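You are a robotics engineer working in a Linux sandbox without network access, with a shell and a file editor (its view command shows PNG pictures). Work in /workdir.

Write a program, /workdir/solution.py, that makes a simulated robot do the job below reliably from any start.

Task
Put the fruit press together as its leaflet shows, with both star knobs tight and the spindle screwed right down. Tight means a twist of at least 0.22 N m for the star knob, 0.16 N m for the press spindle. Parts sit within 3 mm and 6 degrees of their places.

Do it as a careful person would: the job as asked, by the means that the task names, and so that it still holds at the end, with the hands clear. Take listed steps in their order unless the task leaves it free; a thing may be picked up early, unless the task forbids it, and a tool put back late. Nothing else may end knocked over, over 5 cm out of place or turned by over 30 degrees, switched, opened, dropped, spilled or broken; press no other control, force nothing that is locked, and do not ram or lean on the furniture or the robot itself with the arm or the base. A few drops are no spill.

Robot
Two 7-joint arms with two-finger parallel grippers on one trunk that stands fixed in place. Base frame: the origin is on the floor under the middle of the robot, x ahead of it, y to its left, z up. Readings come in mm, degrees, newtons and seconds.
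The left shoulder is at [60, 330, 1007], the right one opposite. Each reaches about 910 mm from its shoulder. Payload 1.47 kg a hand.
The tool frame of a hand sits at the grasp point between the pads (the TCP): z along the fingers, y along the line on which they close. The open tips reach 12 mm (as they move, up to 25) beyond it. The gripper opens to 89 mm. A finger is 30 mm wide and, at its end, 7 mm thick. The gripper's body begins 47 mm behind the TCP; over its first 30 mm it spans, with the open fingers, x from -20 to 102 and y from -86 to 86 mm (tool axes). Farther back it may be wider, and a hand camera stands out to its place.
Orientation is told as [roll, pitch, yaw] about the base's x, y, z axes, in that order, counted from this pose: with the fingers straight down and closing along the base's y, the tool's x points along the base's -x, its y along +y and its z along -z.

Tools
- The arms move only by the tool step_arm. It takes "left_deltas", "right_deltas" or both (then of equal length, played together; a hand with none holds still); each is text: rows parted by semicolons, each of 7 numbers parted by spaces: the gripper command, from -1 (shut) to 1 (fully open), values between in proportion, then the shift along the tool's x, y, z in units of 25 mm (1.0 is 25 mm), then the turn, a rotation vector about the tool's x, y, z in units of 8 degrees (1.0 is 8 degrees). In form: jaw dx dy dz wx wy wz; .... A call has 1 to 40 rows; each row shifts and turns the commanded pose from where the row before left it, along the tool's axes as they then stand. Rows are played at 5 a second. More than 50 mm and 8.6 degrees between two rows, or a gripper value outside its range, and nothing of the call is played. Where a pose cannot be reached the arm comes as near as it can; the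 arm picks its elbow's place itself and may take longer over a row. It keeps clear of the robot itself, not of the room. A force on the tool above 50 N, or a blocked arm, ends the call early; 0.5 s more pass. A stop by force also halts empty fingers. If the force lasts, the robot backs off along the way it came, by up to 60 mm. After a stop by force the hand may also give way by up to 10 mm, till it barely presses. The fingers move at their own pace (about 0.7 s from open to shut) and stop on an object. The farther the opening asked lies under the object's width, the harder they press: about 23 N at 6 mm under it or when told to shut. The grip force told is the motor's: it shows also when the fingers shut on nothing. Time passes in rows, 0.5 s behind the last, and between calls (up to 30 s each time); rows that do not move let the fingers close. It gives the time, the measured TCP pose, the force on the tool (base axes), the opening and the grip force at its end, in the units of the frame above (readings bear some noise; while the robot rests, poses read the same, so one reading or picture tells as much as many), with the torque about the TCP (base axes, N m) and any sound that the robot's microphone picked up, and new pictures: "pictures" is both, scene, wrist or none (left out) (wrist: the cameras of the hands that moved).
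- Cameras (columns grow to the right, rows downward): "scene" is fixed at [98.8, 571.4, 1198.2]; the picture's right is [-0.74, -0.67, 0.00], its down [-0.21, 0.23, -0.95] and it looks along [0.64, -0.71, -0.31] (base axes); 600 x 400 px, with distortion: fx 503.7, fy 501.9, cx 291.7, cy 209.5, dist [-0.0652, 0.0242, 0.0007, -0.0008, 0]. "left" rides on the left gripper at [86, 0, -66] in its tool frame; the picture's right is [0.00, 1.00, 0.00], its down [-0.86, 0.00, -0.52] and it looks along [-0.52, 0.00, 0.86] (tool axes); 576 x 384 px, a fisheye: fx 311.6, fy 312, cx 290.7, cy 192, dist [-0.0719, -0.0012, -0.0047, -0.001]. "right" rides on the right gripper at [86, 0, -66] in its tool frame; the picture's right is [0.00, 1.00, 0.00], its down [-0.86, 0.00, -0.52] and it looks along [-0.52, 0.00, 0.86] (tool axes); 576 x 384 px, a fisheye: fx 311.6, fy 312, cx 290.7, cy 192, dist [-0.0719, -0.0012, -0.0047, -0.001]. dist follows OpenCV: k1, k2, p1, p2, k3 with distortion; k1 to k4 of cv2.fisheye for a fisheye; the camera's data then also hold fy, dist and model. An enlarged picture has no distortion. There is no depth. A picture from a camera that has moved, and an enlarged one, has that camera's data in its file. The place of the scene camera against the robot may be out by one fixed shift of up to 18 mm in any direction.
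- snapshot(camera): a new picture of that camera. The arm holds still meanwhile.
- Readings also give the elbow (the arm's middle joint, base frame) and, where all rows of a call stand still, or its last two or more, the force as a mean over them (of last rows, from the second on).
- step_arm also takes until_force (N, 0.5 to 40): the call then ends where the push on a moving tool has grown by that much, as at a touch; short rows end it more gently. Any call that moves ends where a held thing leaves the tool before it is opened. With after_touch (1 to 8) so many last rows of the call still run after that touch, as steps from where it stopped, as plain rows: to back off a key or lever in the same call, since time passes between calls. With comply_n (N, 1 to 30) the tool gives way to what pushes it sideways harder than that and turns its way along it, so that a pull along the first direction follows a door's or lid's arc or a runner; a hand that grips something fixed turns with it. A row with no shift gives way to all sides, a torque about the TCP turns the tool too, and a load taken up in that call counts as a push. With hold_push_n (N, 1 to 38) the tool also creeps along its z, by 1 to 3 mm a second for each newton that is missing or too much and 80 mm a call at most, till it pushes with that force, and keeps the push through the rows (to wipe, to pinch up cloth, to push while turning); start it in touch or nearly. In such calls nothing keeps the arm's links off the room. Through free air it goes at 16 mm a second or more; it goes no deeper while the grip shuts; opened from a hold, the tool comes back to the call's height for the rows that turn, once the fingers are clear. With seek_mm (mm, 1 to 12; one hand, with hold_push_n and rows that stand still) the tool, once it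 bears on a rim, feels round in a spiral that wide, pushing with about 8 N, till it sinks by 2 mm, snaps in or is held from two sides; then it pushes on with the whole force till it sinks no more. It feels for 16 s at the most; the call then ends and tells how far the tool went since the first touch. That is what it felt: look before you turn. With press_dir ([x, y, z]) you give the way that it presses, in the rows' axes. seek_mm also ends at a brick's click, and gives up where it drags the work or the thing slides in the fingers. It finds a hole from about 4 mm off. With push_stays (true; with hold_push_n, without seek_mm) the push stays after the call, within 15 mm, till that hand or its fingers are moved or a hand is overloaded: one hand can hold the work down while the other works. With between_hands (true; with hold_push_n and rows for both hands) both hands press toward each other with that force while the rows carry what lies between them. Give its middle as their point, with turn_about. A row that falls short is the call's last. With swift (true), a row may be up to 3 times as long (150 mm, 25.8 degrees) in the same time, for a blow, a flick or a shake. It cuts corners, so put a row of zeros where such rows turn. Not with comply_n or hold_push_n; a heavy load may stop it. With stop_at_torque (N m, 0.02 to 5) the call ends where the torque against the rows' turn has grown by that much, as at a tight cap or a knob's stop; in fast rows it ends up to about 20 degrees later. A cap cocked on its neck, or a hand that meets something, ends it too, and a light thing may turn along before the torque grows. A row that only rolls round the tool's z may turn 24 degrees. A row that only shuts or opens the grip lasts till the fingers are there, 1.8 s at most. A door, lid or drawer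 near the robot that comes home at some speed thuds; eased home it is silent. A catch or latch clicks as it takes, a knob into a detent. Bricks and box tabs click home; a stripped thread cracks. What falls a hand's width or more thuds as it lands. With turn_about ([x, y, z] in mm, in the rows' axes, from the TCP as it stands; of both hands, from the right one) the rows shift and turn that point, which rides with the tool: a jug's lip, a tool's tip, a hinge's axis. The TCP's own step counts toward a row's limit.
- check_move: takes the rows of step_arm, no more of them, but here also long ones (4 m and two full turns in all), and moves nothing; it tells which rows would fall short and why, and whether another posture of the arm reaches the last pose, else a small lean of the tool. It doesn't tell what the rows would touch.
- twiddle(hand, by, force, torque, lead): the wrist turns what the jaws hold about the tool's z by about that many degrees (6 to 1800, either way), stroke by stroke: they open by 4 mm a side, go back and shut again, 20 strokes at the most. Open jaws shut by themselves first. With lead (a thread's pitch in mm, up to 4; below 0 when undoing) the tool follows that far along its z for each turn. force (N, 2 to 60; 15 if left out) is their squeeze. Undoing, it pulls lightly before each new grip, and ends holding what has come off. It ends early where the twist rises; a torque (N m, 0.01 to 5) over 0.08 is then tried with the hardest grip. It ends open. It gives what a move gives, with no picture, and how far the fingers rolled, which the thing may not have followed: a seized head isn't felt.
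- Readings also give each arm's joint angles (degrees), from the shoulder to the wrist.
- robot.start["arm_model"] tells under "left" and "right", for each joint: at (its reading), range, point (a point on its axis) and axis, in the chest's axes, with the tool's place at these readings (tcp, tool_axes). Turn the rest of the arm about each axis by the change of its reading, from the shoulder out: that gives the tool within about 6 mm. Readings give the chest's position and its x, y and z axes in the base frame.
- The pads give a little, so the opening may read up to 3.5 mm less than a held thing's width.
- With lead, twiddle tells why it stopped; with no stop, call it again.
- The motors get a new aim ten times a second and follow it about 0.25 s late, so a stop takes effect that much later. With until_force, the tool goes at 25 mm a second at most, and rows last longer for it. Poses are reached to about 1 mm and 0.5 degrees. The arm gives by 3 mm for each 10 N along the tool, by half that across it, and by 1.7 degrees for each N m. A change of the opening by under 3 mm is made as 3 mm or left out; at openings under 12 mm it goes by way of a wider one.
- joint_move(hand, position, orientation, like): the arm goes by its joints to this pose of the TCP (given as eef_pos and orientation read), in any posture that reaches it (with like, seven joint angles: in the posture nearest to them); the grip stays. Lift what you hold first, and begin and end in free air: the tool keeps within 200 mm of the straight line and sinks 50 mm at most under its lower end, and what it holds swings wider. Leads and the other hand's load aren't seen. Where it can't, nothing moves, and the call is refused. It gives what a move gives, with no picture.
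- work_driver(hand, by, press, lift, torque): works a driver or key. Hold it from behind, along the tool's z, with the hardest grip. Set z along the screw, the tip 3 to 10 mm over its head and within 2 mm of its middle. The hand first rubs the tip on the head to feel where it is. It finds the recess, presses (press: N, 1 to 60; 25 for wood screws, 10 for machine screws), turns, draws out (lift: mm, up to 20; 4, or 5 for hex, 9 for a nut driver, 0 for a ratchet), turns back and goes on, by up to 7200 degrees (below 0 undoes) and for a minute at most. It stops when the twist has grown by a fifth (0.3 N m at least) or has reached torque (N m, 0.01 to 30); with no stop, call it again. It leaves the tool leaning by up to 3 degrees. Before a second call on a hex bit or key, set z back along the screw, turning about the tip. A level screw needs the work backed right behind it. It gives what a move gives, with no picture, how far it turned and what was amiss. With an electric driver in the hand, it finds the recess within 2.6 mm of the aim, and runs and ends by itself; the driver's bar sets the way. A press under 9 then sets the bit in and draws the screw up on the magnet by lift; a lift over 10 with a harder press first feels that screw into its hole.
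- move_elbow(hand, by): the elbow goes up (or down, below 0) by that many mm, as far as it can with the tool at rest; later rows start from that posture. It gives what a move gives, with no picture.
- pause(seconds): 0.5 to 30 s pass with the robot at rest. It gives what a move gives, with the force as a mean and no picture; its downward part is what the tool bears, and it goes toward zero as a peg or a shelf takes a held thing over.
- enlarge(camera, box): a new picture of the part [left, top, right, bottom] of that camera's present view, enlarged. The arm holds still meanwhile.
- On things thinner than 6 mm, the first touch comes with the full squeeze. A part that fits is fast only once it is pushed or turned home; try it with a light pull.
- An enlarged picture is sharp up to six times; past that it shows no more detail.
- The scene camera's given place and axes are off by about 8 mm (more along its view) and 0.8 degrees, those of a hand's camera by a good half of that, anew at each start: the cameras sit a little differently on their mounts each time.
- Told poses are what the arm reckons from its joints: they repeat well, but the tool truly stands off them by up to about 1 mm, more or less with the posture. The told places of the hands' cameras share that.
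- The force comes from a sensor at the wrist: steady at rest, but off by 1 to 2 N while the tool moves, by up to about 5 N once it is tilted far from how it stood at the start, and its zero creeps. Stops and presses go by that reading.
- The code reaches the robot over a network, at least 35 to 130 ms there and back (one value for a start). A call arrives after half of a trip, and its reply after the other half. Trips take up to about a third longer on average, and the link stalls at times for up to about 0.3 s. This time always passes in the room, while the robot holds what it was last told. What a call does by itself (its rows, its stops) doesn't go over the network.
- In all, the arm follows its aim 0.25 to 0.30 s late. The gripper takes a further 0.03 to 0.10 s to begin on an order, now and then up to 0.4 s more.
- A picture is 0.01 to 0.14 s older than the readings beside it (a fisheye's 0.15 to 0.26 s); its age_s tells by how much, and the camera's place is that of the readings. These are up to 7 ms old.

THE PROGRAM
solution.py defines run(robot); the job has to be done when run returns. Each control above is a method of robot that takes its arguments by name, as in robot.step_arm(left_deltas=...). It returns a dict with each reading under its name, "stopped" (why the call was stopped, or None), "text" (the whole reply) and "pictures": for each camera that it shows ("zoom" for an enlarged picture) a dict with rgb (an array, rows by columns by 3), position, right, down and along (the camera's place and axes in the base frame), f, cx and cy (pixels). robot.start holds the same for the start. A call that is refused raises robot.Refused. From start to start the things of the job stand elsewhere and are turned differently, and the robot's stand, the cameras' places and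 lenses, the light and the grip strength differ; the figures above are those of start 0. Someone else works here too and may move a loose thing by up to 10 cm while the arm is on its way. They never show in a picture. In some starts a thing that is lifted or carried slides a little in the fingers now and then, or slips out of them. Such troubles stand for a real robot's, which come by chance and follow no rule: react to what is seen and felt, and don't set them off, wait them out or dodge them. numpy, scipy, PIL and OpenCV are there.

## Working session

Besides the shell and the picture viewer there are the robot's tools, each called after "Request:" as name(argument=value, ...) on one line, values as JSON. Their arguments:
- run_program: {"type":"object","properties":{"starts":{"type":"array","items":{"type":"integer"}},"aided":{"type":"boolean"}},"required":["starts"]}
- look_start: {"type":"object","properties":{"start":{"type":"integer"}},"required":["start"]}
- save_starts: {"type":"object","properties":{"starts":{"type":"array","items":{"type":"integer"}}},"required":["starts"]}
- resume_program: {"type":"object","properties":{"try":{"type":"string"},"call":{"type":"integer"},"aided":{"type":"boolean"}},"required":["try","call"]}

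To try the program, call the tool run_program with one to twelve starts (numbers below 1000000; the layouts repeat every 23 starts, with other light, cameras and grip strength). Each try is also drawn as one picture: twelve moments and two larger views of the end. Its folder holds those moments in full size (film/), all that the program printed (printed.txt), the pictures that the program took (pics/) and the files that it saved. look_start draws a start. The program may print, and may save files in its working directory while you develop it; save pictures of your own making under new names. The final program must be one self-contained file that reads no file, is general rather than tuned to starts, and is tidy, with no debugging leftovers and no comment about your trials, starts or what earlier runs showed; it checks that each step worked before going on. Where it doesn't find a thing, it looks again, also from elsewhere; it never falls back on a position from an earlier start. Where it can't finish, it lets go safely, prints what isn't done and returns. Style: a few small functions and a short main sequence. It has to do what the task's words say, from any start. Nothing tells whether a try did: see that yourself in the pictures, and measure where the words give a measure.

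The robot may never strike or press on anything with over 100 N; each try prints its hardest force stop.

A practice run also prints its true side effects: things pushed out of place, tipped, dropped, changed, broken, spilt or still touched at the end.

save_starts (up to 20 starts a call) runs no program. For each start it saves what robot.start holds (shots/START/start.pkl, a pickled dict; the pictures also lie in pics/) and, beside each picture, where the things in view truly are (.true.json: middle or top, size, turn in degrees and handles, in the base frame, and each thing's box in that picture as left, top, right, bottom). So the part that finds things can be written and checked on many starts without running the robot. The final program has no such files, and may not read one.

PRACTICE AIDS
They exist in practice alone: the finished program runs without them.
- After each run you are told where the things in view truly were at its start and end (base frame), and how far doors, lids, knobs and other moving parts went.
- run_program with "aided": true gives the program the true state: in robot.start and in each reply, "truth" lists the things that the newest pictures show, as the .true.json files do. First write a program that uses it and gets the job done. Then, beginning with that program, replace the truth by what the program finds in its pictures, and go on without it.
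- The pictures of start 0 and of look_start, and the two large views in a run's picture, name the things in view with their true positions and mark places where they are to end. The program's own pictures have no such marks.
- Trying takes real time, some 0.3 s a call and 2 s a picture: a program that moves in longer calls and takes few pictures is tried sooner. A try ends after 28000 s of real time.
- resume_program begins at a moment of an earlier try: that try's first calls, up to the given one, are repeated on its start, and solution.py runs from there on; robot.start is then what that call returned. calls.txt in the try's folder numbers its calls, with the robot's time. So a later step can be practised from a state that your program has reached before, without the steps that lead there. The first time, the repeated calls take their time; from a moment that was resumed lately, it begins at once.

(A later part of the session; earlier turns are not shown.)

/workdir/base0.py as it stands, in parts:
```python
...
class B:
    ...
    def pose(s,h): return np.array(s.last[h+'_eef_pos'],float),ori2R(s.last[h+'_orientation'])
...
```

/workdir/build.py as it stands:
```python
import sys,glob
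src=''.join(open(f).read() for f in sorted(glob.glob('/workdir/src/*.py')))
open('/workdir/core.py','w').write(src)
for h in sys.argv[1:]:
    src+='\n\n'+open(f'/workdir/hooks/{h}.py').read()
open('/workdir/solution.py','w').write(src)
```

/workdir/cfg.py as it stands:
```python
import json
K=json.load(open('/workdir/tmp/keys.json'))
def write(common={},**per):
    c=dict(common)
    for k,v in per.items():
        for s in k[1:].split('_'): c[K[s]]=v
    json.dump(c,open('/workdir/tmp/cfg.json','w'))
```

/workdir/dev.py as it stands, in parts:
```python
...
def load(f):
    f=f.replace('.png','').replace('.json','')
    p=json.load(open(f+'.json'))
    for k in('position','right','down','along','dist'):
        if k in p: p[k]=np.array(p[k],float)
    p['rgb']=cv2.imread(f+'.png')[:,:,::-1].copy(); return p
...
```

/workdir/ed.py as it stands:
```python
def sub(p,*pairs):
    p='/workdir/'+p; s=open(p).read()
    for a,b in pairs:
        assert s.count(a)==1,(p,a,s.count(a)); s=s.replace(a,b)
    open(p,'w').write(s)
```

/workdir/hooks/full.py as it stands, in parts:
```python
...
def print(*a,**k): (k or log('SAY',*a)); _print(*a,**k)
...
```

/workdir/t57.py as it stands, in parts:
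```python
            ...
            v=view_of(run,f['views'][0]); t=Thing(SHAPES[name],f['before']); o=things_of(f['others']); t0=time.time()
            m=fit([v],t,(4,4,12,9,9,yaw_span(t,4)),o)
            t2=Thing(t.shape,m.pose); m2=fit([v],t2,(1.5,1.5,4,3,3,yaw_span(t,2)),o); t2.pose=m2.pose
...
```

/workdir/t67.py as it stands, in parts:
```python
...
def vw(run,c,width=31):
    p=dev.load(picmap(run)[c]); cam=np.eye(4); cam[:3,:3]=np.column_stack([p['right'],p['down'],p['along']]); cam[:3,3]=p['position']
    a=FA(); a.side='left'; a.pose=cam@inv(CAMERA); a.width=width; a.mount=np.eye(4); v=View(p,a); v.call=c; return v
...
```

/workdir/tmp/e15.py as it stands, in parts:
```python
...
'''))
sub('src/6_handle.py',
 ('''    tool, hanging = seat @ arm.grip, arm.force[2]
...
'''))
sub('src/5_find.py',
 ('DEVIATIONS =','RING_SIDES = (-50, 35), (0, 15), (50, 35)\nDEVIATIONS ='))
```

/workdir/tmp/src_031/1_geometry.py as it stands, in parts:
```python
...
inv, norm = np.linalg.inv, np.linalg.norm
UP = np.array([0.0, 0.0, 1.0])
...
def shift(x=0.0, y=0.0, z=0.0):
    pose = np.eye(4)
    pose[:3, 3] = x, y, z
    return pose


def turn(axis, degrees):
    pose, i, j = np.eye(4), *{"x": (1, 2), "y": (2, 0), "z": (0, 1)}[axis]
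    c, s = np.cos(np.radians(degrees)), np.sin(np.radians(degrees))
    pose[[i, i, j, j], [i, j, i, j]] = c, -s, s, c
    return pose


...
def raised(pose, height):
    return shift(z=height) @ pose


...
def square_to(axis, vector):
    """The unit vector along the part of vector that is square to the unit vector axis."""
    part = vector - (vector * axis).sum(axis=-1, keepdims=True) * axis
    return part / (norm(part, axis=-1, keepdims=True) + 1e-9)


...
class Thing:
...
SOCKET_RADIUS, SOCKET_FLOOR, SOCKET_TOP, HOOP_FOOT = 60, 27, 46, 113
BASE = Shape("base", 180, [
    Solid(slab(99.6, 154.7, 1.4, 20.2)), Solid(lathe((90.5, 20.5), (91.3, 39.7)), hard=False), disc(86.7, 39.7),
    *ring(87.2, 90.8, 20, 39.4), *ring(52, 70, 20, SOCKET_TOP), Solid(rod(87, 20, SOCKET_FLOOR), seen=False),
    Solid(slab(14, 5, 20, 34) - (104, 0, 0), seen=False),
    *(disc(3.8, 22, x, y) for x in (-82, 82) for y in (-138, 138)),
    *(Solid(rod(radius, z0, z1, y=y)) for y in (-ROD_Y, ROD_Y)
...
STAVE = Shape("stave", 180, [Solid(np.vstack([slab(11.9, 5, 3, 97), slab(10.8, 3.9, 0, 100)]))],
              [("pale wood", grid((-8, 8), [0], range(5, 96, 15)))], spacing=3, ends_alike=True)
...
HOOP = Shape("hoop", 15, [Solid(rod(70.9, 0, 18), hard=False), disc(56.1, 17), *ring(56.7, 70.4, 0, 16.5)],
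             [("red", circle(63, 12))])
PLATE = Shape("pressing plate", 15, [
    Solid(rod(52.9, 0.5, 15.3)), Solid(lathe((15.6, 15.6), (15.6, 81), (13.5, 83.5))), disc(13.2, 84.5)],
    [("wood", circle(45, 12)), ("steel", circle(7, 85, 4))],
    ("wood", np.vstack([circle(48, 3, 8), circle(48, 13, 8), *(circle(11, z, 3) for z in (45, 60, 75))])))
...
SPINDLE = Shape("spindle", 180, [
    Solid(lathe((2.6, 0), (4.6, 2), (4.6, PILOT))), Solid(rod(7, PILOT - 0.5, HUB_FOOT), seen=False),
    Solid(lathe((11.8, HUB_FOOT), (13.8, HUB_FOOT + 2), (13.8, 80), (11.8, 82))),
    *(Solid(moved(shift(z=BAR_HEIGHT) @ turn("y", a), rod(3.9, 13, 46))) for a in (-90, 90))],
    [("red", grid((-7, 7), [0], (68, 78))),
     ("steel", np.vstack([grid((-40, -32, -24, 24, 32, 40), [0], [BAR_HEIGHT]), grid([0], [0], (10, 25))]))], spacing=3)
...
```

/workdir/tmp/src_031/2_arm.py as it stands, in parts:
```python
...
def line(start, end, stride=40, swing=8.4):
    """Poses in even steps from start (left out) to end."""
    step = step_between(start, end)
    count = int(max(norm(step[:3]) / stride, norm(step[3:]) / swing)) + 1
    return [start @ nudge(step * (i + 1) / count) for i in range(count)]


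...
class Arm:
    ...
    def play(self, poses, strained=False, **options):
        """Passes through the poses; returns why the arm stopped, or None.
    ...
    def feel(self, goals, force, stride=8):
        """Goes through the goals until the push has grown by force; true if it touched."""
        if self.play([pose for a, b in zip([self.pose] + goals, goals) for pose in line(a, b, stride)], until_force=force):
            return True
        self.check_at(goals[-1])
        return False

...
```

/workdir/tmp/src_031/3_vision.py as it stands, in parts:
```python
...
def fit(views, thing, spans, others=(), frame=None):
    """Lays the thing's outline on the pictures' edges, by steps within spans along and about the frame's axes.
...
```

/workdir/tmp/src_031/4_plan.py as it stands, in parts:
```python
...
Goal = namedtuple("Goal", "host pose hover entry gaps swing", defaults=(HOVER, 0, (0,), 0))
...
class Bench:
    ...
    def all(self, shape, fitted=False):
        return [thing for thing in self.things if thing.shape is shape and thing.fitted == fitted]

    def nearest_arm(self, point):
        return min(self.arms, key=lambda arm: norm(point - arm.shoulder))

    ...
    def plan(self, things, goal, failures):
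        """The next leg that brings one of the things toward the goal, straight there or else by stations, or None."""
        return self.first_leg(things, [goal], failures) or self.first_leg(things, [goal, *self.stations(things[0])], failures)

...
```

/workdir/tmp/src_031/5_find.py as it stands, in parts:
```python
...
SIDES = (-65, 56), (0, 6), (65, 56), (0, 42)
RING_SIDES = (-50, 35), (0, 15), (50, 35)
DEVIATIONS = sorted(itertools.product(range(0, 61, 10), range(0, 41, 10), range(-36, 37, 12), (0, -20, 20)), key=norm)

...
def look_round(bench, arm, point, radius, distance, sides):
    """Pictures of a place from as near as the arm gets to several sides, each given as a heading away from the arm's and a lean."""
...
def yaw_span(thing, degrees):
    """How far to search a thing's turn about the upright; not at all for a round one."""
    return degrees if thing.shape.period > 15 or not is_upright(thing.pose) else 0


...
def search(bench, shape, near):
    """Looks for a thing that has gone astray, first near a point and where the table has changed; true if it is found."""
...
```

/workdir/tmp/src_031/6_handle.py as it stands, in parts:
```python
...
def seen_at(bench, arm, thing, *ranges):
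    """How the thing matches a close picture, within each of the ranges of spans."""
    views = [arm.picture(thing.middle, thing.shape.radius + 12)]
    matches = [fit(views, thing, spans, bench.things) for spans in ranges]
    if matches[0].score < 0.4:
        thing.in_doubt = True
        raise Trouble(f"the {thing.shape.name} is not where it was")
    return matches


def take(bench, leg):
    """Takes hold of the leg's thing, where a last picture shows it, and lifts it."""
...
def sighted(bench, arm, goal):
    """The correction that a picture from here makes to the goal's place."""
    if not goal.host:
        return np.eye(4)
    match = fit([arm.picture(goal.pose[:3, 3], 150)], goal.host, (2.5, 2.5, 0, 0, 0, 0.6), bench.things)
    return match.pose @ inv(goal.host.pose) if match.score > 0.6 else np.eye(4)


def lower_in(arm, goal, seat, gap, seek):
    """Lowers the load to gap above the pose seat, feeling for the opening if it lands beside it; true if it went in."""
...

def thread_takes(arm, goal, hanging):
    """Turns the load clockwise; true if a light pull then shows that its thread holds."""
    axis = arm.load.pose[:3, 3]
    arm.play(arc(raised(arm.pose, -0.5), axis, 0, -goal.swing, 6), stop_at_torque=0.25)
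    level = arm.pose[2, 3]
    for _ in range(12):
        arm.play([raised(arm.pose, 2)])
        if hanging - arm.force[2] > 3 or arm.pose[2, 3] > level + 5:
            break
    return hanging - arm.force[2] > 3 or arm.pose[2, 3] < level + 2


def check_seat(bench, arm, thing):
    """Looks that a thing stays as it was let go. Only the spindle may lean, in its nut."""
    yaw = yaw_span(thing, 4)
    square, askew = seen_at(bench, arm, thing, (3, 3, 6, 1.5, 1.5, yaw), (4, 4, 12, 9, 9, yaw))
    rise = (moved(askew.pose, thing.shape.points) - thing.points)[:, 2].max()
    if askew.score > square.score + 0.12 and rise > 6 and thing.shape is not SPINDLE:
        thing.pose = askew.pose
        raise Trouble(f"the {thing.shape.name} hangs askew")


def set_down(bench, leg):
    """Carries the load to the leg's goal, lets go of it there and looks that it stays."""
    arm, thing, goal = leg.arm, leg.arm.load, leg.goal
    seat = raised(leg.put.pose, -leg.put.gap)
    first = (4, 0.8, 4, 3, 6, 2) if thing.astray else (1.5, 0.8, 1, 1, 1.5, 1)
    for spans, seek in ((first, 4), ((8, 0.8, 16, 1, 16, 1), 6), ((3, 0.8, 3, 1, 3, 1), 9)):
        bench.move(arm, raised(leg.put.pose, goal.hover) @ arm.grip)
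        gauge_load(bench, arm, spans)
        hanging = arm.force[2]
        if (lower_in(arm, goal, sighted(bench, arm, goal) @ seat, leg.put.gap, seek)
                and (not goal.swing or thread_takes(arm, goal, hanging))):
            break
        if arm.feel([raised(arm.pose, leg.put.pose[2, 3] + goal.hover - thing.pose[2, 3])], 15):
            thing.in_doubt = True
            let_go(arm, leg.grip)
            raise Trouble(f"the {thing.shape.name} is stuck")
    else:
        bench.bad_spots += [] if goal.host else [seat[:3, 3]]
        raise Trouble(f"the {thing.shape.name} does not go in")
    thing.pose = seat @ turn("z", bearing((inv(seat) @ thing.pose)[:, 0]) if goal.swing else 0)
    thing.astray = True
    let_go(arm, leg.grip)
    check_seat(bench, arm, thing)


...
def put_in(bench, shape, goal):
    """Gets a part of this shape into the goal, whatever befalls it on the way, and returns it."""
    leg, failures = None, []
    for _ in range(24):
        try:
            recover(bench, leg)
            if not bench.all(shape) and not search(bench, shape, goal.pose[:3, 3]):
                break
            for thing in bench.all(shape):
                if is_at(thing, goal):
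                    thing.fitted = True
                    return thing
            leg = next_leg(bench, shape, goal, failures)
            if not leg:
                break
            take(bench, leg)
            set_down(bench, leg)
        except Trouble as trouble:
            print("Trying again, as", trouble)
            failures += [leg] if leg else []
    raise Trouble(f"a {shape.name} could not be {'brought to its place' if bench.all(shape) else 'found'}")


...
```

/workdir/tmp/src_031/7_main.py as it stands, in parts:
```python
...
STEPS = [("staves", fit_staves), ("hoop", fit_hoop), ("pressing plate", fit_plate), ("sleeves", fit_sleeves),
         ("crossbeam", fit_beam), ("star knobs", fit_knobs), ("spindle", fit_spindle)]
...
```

View /workdir/tmp/f.png

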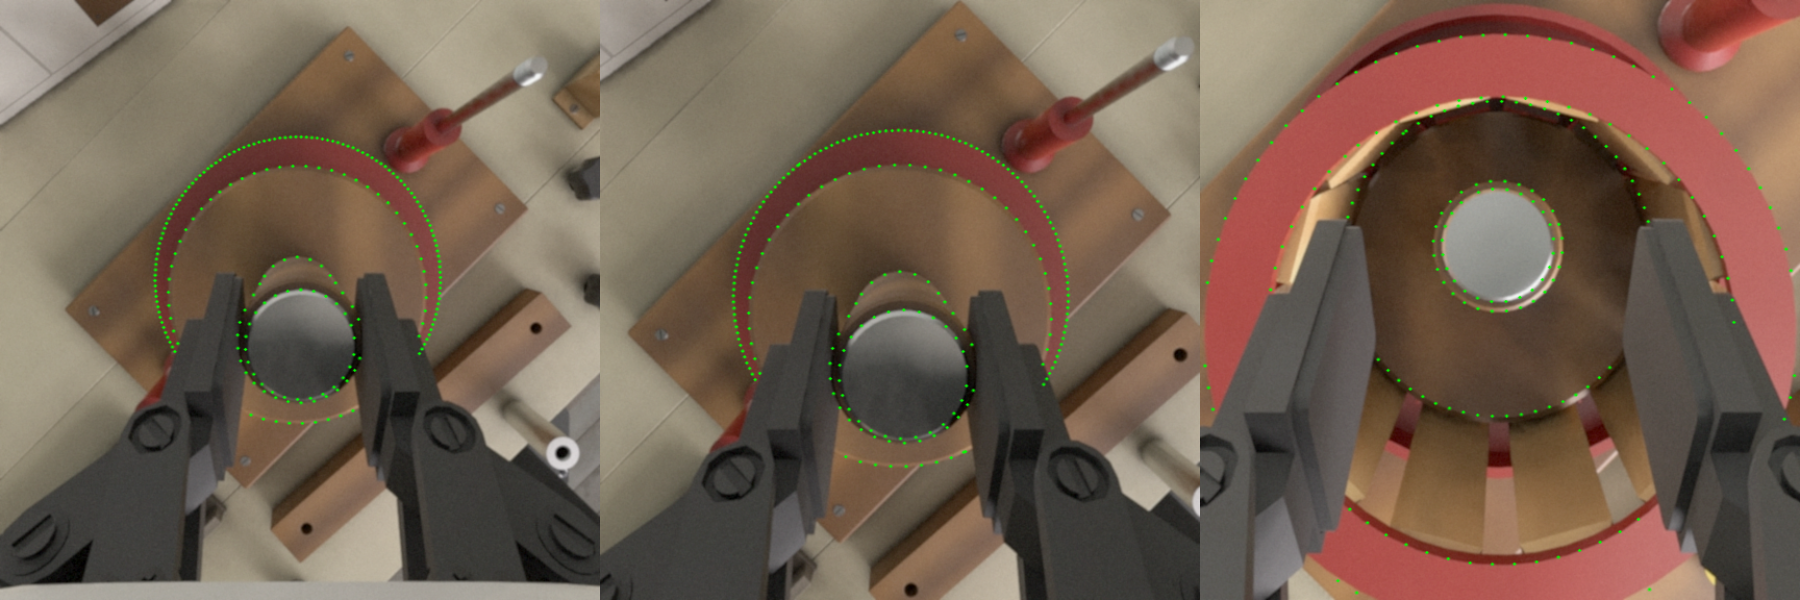

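```bash
cd /workdir; cat > tmp/e17.py <<'E'
from ed import sub
sub('src/6_handle.py',
 ('''    if matches[0].score < 0.4:
''','''    if matches[0].score < 0.4 and matches[-1].score < 0.62:
'''),
 ('''def thread_takes(arm, goal, hanging):''','''def lower_into_basket(arm, goal, seat):
    """Lowers the plate to the very middle of the pose seat; true if it went in.

    It is not pushed on once its rim has caught the top of a stave, as it would tip and wedge.
    """
    def centre(height):
        for _ in range(6):
            arm.play(line(arm.pose, raised(tool, height), 8))
            if norm((arm.load.pose - seat)[:2, 3]) < 0.6:
                break

    tool = seat @ arm.grip
    centre(goal.entry + 7)
    hanging = arm.force[2]
    for depth in (9, 16):
        if arm.feel([raised(tool, goal.entry - depth)], 4, stride=3) or arm.force[2] - hanging > 1.3:
            return False
    arm.feel([raised(tool, -3)], 5, stride=3)
    left = arm.load.pose[2, 3] - seat[2, 3]
    if left < 10:
        centre(left + 2)
    return left < 10


def thread_takes(arm, goal, hanging):'''),
 ('''def check_seat(bench''','''def goes_in(arm, goal, seat, gap, seek):
    """Tries once to fit the load at the pose seat."""
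    if goal.host and arm.load.shape is PLATE:
        return lower_into_basket(arm, goal, seat)
    hanging = arm.force[2]
    return lower_in(arm, goal, seat, gap, seek) and (not goal.swing or thread_takes(arm, goal, hanging))


def check_seat(bench'''),
 ('''        hanging = arm.force[2]
        if (lower_in(arm, goal, sighted(bench, arm, goal) @ seat, leg.put.gap, seek)
                and (not goal.swing or thread_takes(arm, goal, hanging))):
            break
''','''        if goes_in(arm, goal, sighted(bench, arm, goal) @ seat, leg.put.gap, seek):
            break
'''),
 ('(3, 3, 6, 1.5, 1.5, yaw), (4, 4, 12, 9, 9, yaw))','(3, 3, 6, 1.5, 1.5, yaw), (*ASKEW, yaw))'),
 ('''    if askew.score > square.score + 0.12 and rise > 6 and thing.shape is not SPINDLE:
''','''    if square.score < 0.4 or askew.score > square.score + 0.12 and rise > 6 and thing.shape is not SPINDLE:
'''),
 ('''            if not bench.all(shape) and not search(bench, shape, goal.pose[:3, 3]):
''','''            if not (bench.all(shape) or search(bench, shape, goal.pose[:3, 3]) or search_at(bench, shape, goal.pose)):
'''),
)
sub('src/5_find.py',
 ('DEVIATIONS =','ASKEW = 6, 6, 12, 12, 12\nDEVIATIONS ='))
open('src/5_find.py','a').write('''

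def search_at(bench, shape, pose):
    """Looks closely whether a thing that shows nowhere else sits about this pose, even askew; true if it does."""
    thing = Thing(shape, pose)
    views = look_round(bench, bench.nearest_arm(thing.middle), thing.middle, shape.radius + 40, 220 + shape.radius, RING_SIDES)
    match = fit(views, thing, (*ASKEW, yaw_span(thing, 36)), bench.things)
    if match.score > 0.62:
        thing.pose, thing.astray = match.pose, True
        bench.things.append(thing)
    return thing.astray
''')
E
PYTHONPATH=. python tmp/e17.py; sed -i 's/RING_SIDES/STEEP_SIDES/g' src/*.py; tail -22 src/5_find.py | head -12; python build.py; sed -i 's/m=fit(\[v\],t,(4,4,12,9,9,yaw_span(t,4)),o)/m=fit([v],t,(*ASKEW,yaw_span(t,4)),o)/; s/t2=Thing(t.shape,m.pose); m2=.*$/t2=Thing(t.shape,m.pose); m2=m/' t57.py;  export OMP_NUM_THREADS=1 OPENBLAS_NUM_THREADS=1; (for n in hoop "pressing plate" sleeve crossbeam "star knob" spindle; do python t57.py "$n" > "tmp/w_$n.txt"; done) & python t57.py stave > tmp/w_stave.txt; wait; for f in tmp/w_*.txt; do echo $f; awk '{d=$4-$2; print d, $0}' "$f" | sort -rn | head -2 | cut -c1-80; done
```

```text
            limit = len(tried) + 3
            for likeness, placing, rest in guesses(bench, views, shape, area, 20) if not best[1] else []:
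                point = moved(placing @ rest, shape.middle)
                if likeness > 0.5 and best[0] < 0.7 and len(tried) < limit and all(norm(point[:2] - other[:2]) > 35 for other in tried):
                    tried.append(point)
                    best = max(best, examine(bench, shape, point), key=lambda finding: finding[0])
        if thing := best[1]:
            thing.astray = True
            bench.things.append(thing)
            return True
    return False

tmp/w_crossbeam.txt
0.03 028_start47 0.93 -> 0.96 0.96 [0.6 1.3 1.9] tilt 0.5 top 2.9 0.1s
0.02 023_start23 0.91 -> 0.93 0.93 [0.3 1.  1.8] tilt 0.8 top 2.8 0.2s
tmp/w_hoop.txt
0.3 028_start48 0.54 -> 0.84 0.84 [-0.1  0.5  7.9] tilt 6.1 top 15.4 0.2s
0.03 023_start32 0.87 -> 0.90 0.90 [0.4 0.  1.5] tilt 0.2 top 1.8 0.2s
tmp/w_pressing plate.txt
0.06 023_start23 0.74 -> 0.80 0.80 [ 1.  -2.1 -0.3] tilt 0.5 top 0.2 0.2s
0.05 028_start46 0.78 -> 0.83 0.83 [ 2.9 -0.7  0.6] tilt 0.4 top 1.0 0.3s
tmp/w_sleeve.txt
0.03 028_start29 0.93 -> 0.96 0.96 [-1.6 -1.3  0.8] tilt 5.3 top 2.0 0.1s
0.02 028_start57 0.88 -> 0.90 0.90 [0.7 1.3 1. ] tilt 0.1 top 1.1 0.1s
tmp/w_spindle.txt
0.16 028_start59 0.55 -> 0.71 0.71 [2.2 0.9 2.6] tilt 5.4 top 6.8 0.2s
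0.08 028_start52 0.78 -> 0.86 0.86 [1.1 0.2 1.2] tilt 2.0 top 1.7 0.1s
tmp/w_star knob.txt
0.14 028_start59 0.76 -> 0.90 0.90 [-0.8 -0.  -0.5] tilt 3.6 top 0.6 0.1s
0.08 028_start51 0.83 -> 0.91 0.91 [-0.5 -0.1 -1.4] tilt 3.2 top -0.5 0.1s
tmp/w_stave.txt
0.05 028_start48 0.95 -> 1.00 1.00 [2.6 1.3 3.5] tilt 5.1 top 4.1 0.1s
0.02 023_start41 0.95 -> 0.97 0.97 [0.4 0.2 3.8] tilt 0.3 top 3.9 0.1s
```

```bash
cd /workdir; cat > t68.py <<'E'
from t67 import *
run='runs/031_start77'; v=vw(run,385,48)
ho=Thing(HOOP,shift(725,-52.7,855)); base=Thing(BASE,shift(725,-52.7,742))
st=[Thing(STAVE,base.pose@turn('z',a)@shift(60,0,27)@turn('z',90)) for a in range(0,360,30)]
pl=Thing(PLATE,shift(725,-52.7,788))
for spans in ((3,3,6,1.5,1.5,0),(*ASKEW,0)):
    m=fit([v],pl,spans,[ho,base,*st]); print(round(m.score,2),round(m.share,2),m.pose[:3,3].round(1),m.pose[:3,2].round(2))
E
export OMP_NUM_THREADS=1 OPENBLAS_NUM_THREADS=1; python t68.py; cat > hooks/plateexp.py <<'E'
INJ=[None]; _lib=lower_into_basket
def lower_into_basket(arm,goal,seat):
    if INJ[0] is not None:
        h=square_to(UP,arm.pose[:3,2]); seat=shift(*(INJ[0][0]*h+INJ[0][1]*np.cross(UP,h)))@seat; log('INJECT',INJ[0]); INJ[0]=None
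    r=_lib(arm,goal,seat); log('LOWER',r,r1((arm.load.pose-seat)[:3,3])); return r
_fp=fit_plate
def fit_plate2(bench,base):
    goal=Goal(base,base.pose@shift(z=SOCKET_TOP),105,85)
    for inj in CFG['inject']:
        INJ[0]=inj
        for t in bench.all(PLATE,True):
            t.fitted=False; t.astray=False
            try:
                leg=bench.plan([t],goal,[]); take(bench,leg); set_down(bench,leg)
            except Trouble as e: log('SAY',e)
        t=_put_in(bench,PLATE,goal)
        log('TRUE',[(x['name'][-5:],x['centre'],x['tilt']) for x in bench.active.robot.truth if x['name'][-5:] in('plate',' hoop')])
    bench.things.remove(t); log('SEARCH_AT',search_at(bench,PLATE,goal.pose),r1(bench.things[-1].pose[:3,3]))
STEPS[2]=('pressing plate',fit_plate2)
E
python - <<'E'
from cfg import write
write(dict(state='/workdir/runs/028_start48/state_224.pkl',skip=['sleeves','crossbeam','star knobs','spindle'],inject=[None,None,[-3.5,0],[-5,0],[0,4.5],[4.5,0],None]))
E
python build.py spy full drop plateexp
```

```text
0.28 0.86 [724.9 -52.5 788.1] [ 0. -0.  1.]
0.53 0.83 [721.2 -49.4 791.9] [ 0.15 -0.13  0.98]
```

```bash
cd /workdir && cat tmp/cfg.json && cat hooks/plateexp.py && diff <(cat tmp/src_031/*.py) <(cat src/*.py)
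```

```text
{"state": "/workdir/runs/028_start48/state_224.pkl", "skip": ["sleeves", "crossbeam", "star knobs", "spindle"], "inject": [null, null, [-3.5, 0], [-5, 0], [0, 4.5], [4.5, 0], null]}INJ=[None]; _lib=lower_into_basket
def lower_into_basket(arm,goal,seat):
    if INJ[0] is not None:
        h=square_to(UP,arm.pose[:3,2]); seat=shift(*(INJ[0][0]*h+INJ[0][1]*np.cross(UP,h)))@seat; log('INJECT',INJ[0]); INJ[0]=None
    r=_lib(arm,goal,seat); log('LOWER',r,r1((arm.load.pose-seat)[:3,3])); return r
_fp=fit_plate
def fit_plate2(bench,base):
    goal=Goal(base,base.pose@shift(z=SOCKET_TOP),105,85)
    for inj in CFG['inject']:
        INJ[0]=inj
        for t in bench.all(PLATE,True):
            t.fitted=False; t.astray=False
            try:
                leg=bench.plan([t],goal,[]); take(bench,leg); set_down(bench,leg)
            except Trouble as e: log('SAY',e)
        t=_put_in(bench,PLATE,goal)
        log('TRUE',[(x['name'][-5:],x['centre'],x['tilt']) for x in bench.active.robot.truth if x['name'][-5:] in('plate',' hoop')])
    bench.things.remove(t); log('SEARCH_AT',search_at(bench,PLATE,goal.pose),r1(bench.things[-1].pose[:3,3]))
STEPS[2]=('pressing plate',fit_plate2)
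1114c1114,1115
< RING_SIDES = (-50, 35), (0, 15), (50, 35)
---
> STEEP_SIDES = (-50, 35), (0, 15), (50, 35)
> ASKEW = 6, 6, 12, 12, 12
1296a1298,1308
> def search_at(bench, shape, pose):
>     """Looks closely whether a thing that shows nowhere else sits about this pose, even askew; true if it does."""
>     thing = Thing(shape, pose)
>     views = look_round(bench, bench.nearest_arm(thing.middle), thing.middle, shape.radius + 40, 220 + shape.radius, STEEP_SIDES)
>     match = fit(views, thing, (*ASKEW, yaw_span(thing, 36)), bench.things)
>     if match.score > 0.62:
>         thing.pose, thing.astray = match.pose, True
>         bench.things.append(thing)
>     return thing.astray
> 
> 
1311c1323
<     if matches[0].score < 0.4:
---
>     if matches[0].score < 0.4 and matches[-1].score < 0.62:
1376a1389,1412
> def lower_into_basket(arm, goal, seat):
>     """Lowers the plate to the very middle of the pose seat; true if it went in.
> 
>     It is not pushed on once its rim has caught the top of a stave, as it would tip and wedge.
>     """
>     def centre(height):
>         for _ in range(6):
>             arm.play(line(arm.pose, raised(tool, height), 8))
>             if norm((arm.load.pose - seat)[:2, 3]) < 0.6:
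>                 break
> 
>     tool = seat @ arm.grip
>     centre(goal.entry + 7)
>     hanging = arm.force[2]
>     for depth in (9, 16):
>         if arm.feel([raised(tool, goal.entry - depth)], 4, stride=3) or arm.force[2] - hanging > 1.3:
>             return False
>     arm.feel([raised(tool, -3)], 5, stride=3)
>     left = arm.load.pose[2, 3] - seat[2, 3]
>     if left < 10:
>         centre(left + 2)
>     return left < 10
> 
> 
1388a1425,1432
> def goes_in(arm, goal, seat, gap, seek):
>     """Tries once to fit the load at the pose seat."""
>     if goal.host and arm.load.shape is PLATE:
>         return lower_into_basket(arm, goal, seat)
>     hanging = arm.force[2]
>     return lower_in(arm, goal, seat, gap, seek) and (not goal.swing or thread_takes(arm, goal, hanging))
> 
> 
1392c1436
<     square, askew = seen_at(bench, arm, thing, (3, 3, 6, 1.5, 1.5, yaw), (4, 4, 12, 9, 9, yaw))
---
>     square, askew = seen_at(bench, arm, thing, (3, 3, 6, 1.5, 1.5, yaw), (*ASKEW, yaw))
1394c1438
<     if askew.score > square.score + 0.12 and rise > 6 and thing.shape is not SPINDLE:
---
>     if square.score < 0.4 or askew.score > square.score + 0.12 and rise > 6 and thing.shape is not SPINDLE:
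1407,1409c1451
<         hanging = arm.force[2]
<         if (lower_in(arm, goal, sighted(bench, arm, goal) @ seat, leg.put.gap, seek)
<                 and (not goal.swing or thread_takes(arm, goal, hanging))):
---
>         if goes_in(arm, goal, sighted(bench, arm, goal) @ seat, leg.put.gap, seek):
1485c1527
<             if not bench.all(shape) and not search(bench, shape, goal.pose[:3, 3]):
---
>             if not (bench.all(shape) or search(bench, shape, goal.pose[:3, 3]) or search_at(bench, shape, goal.pose)):
1615c1657
<     views = look_round(bench, bench.nearest_arm(centre), centre, 110, 270, RING_SIDES)
---
>     views = look_round(bench, bench.nearest_arm(centre), centre, 110, 270, STEEP_SIDES)
```

Request:
resume_program(try="028_start48", call=224, aided=true)

```text
start 48: the program ran to its end; ended at 1881 s after 543 calls; force stops 0; side effects: press plate is still touched; picture: runs/032_start48/film.png
truly, at the start (base frame, mm): basket stave middle [634.0, 300.0, 796.0], turned -90.0 degrees; basket stave middle [634.0, 262.0, 796.0], turned -90.0 degrees; basket stave middle [634.0, 224.0, 796.0], turned -90.0 degrees; basket stave middle [634.0, 186.0, 796.0], turned -90.0 degrees; basket stave middle [634.0, 148.0, 796.0], turned -90.0 degrees; basket stave middle [634.0, 110.0, 796.0], turned -90.0 degrees; basket stave middle [706.0, 300.0, 796.0], turned -90.0 degrees; basket stave middle [706.0, 262.0, 796.0], turned -90.0 degrees; basket stave middle [706.0, 224.0, 796.0], turned -90.0 degrees; basket stave middle [706.0, 186.0, 796.0], turned -90.0 degrees; basket stave middle [706.0, 148.0, 796.0], turned -90.0 degrees; basket stave middle [706.0, 110.0, 796.0], turned -90.0 degrees; basket hoop middle [786.0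, -358.0, 749.0], turned 160.0 degrees; pressing plate middle [884.0, 251.0, 782.0], turned -135.0 degrees; press crossbeam middle [545.0, -54.0, 754.0], turned -98.0 degrees; spacer sleeve middle [523.0, 122.0, 770.0], turned 20.0 degrees
truly, at the end (base frame, mm): basket stave middle [669.0, -101.0, 817.0], turned -90.0 degrees; basket stave middle [674.0, -134.0, 818.0], turned 120.0 degrees; basket stave middle [693.0, -155.0, 817.0], turned 150.0 degrees; basket stave middle [725.0, -160.0, 817.0], turned -180.0 degrees; basket stave middle [777.0, -131.0, 817.0], turned -120.0 degrees; basket stave middle [755.0, -153.0, 817.0], turned -150.0 degrees; basket stave middle [729.0, -44.0, 818.0], turned 0.0 degrees; basket stave middle [695.0, -48.0, 817.0], turned 30.0 degrees; basket stave middle [673.0, -70.0, 817.0], turned -120.0 degrees; basket stave middle [778.0, -69.0, 817.0], turned -60.0 degrees; basket stave middle [755.0, -53.0, 818.0], turned -30.0 degrees; basket stave middle [785.0, -100.0, 817.0], turned -90.0 degrees; basket hoop middle [697.0, -67.0, 836.0], turned 178.0 degrees; pressing plate middle [625.0, 539.0, 1073.0], turned -71.0 degrees; press crossbeam middle [545.0, -54.0, 754.0], turned -98.0 degrees; spacer sleeve middle [523.0, 122.0, 770.0], turned 20.0 degrees
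Trying again, as a stave leans in its socket
Trying again, as the pressing plate is not where it was
Not done: pressing plate; a pressing plate could not be found.
```

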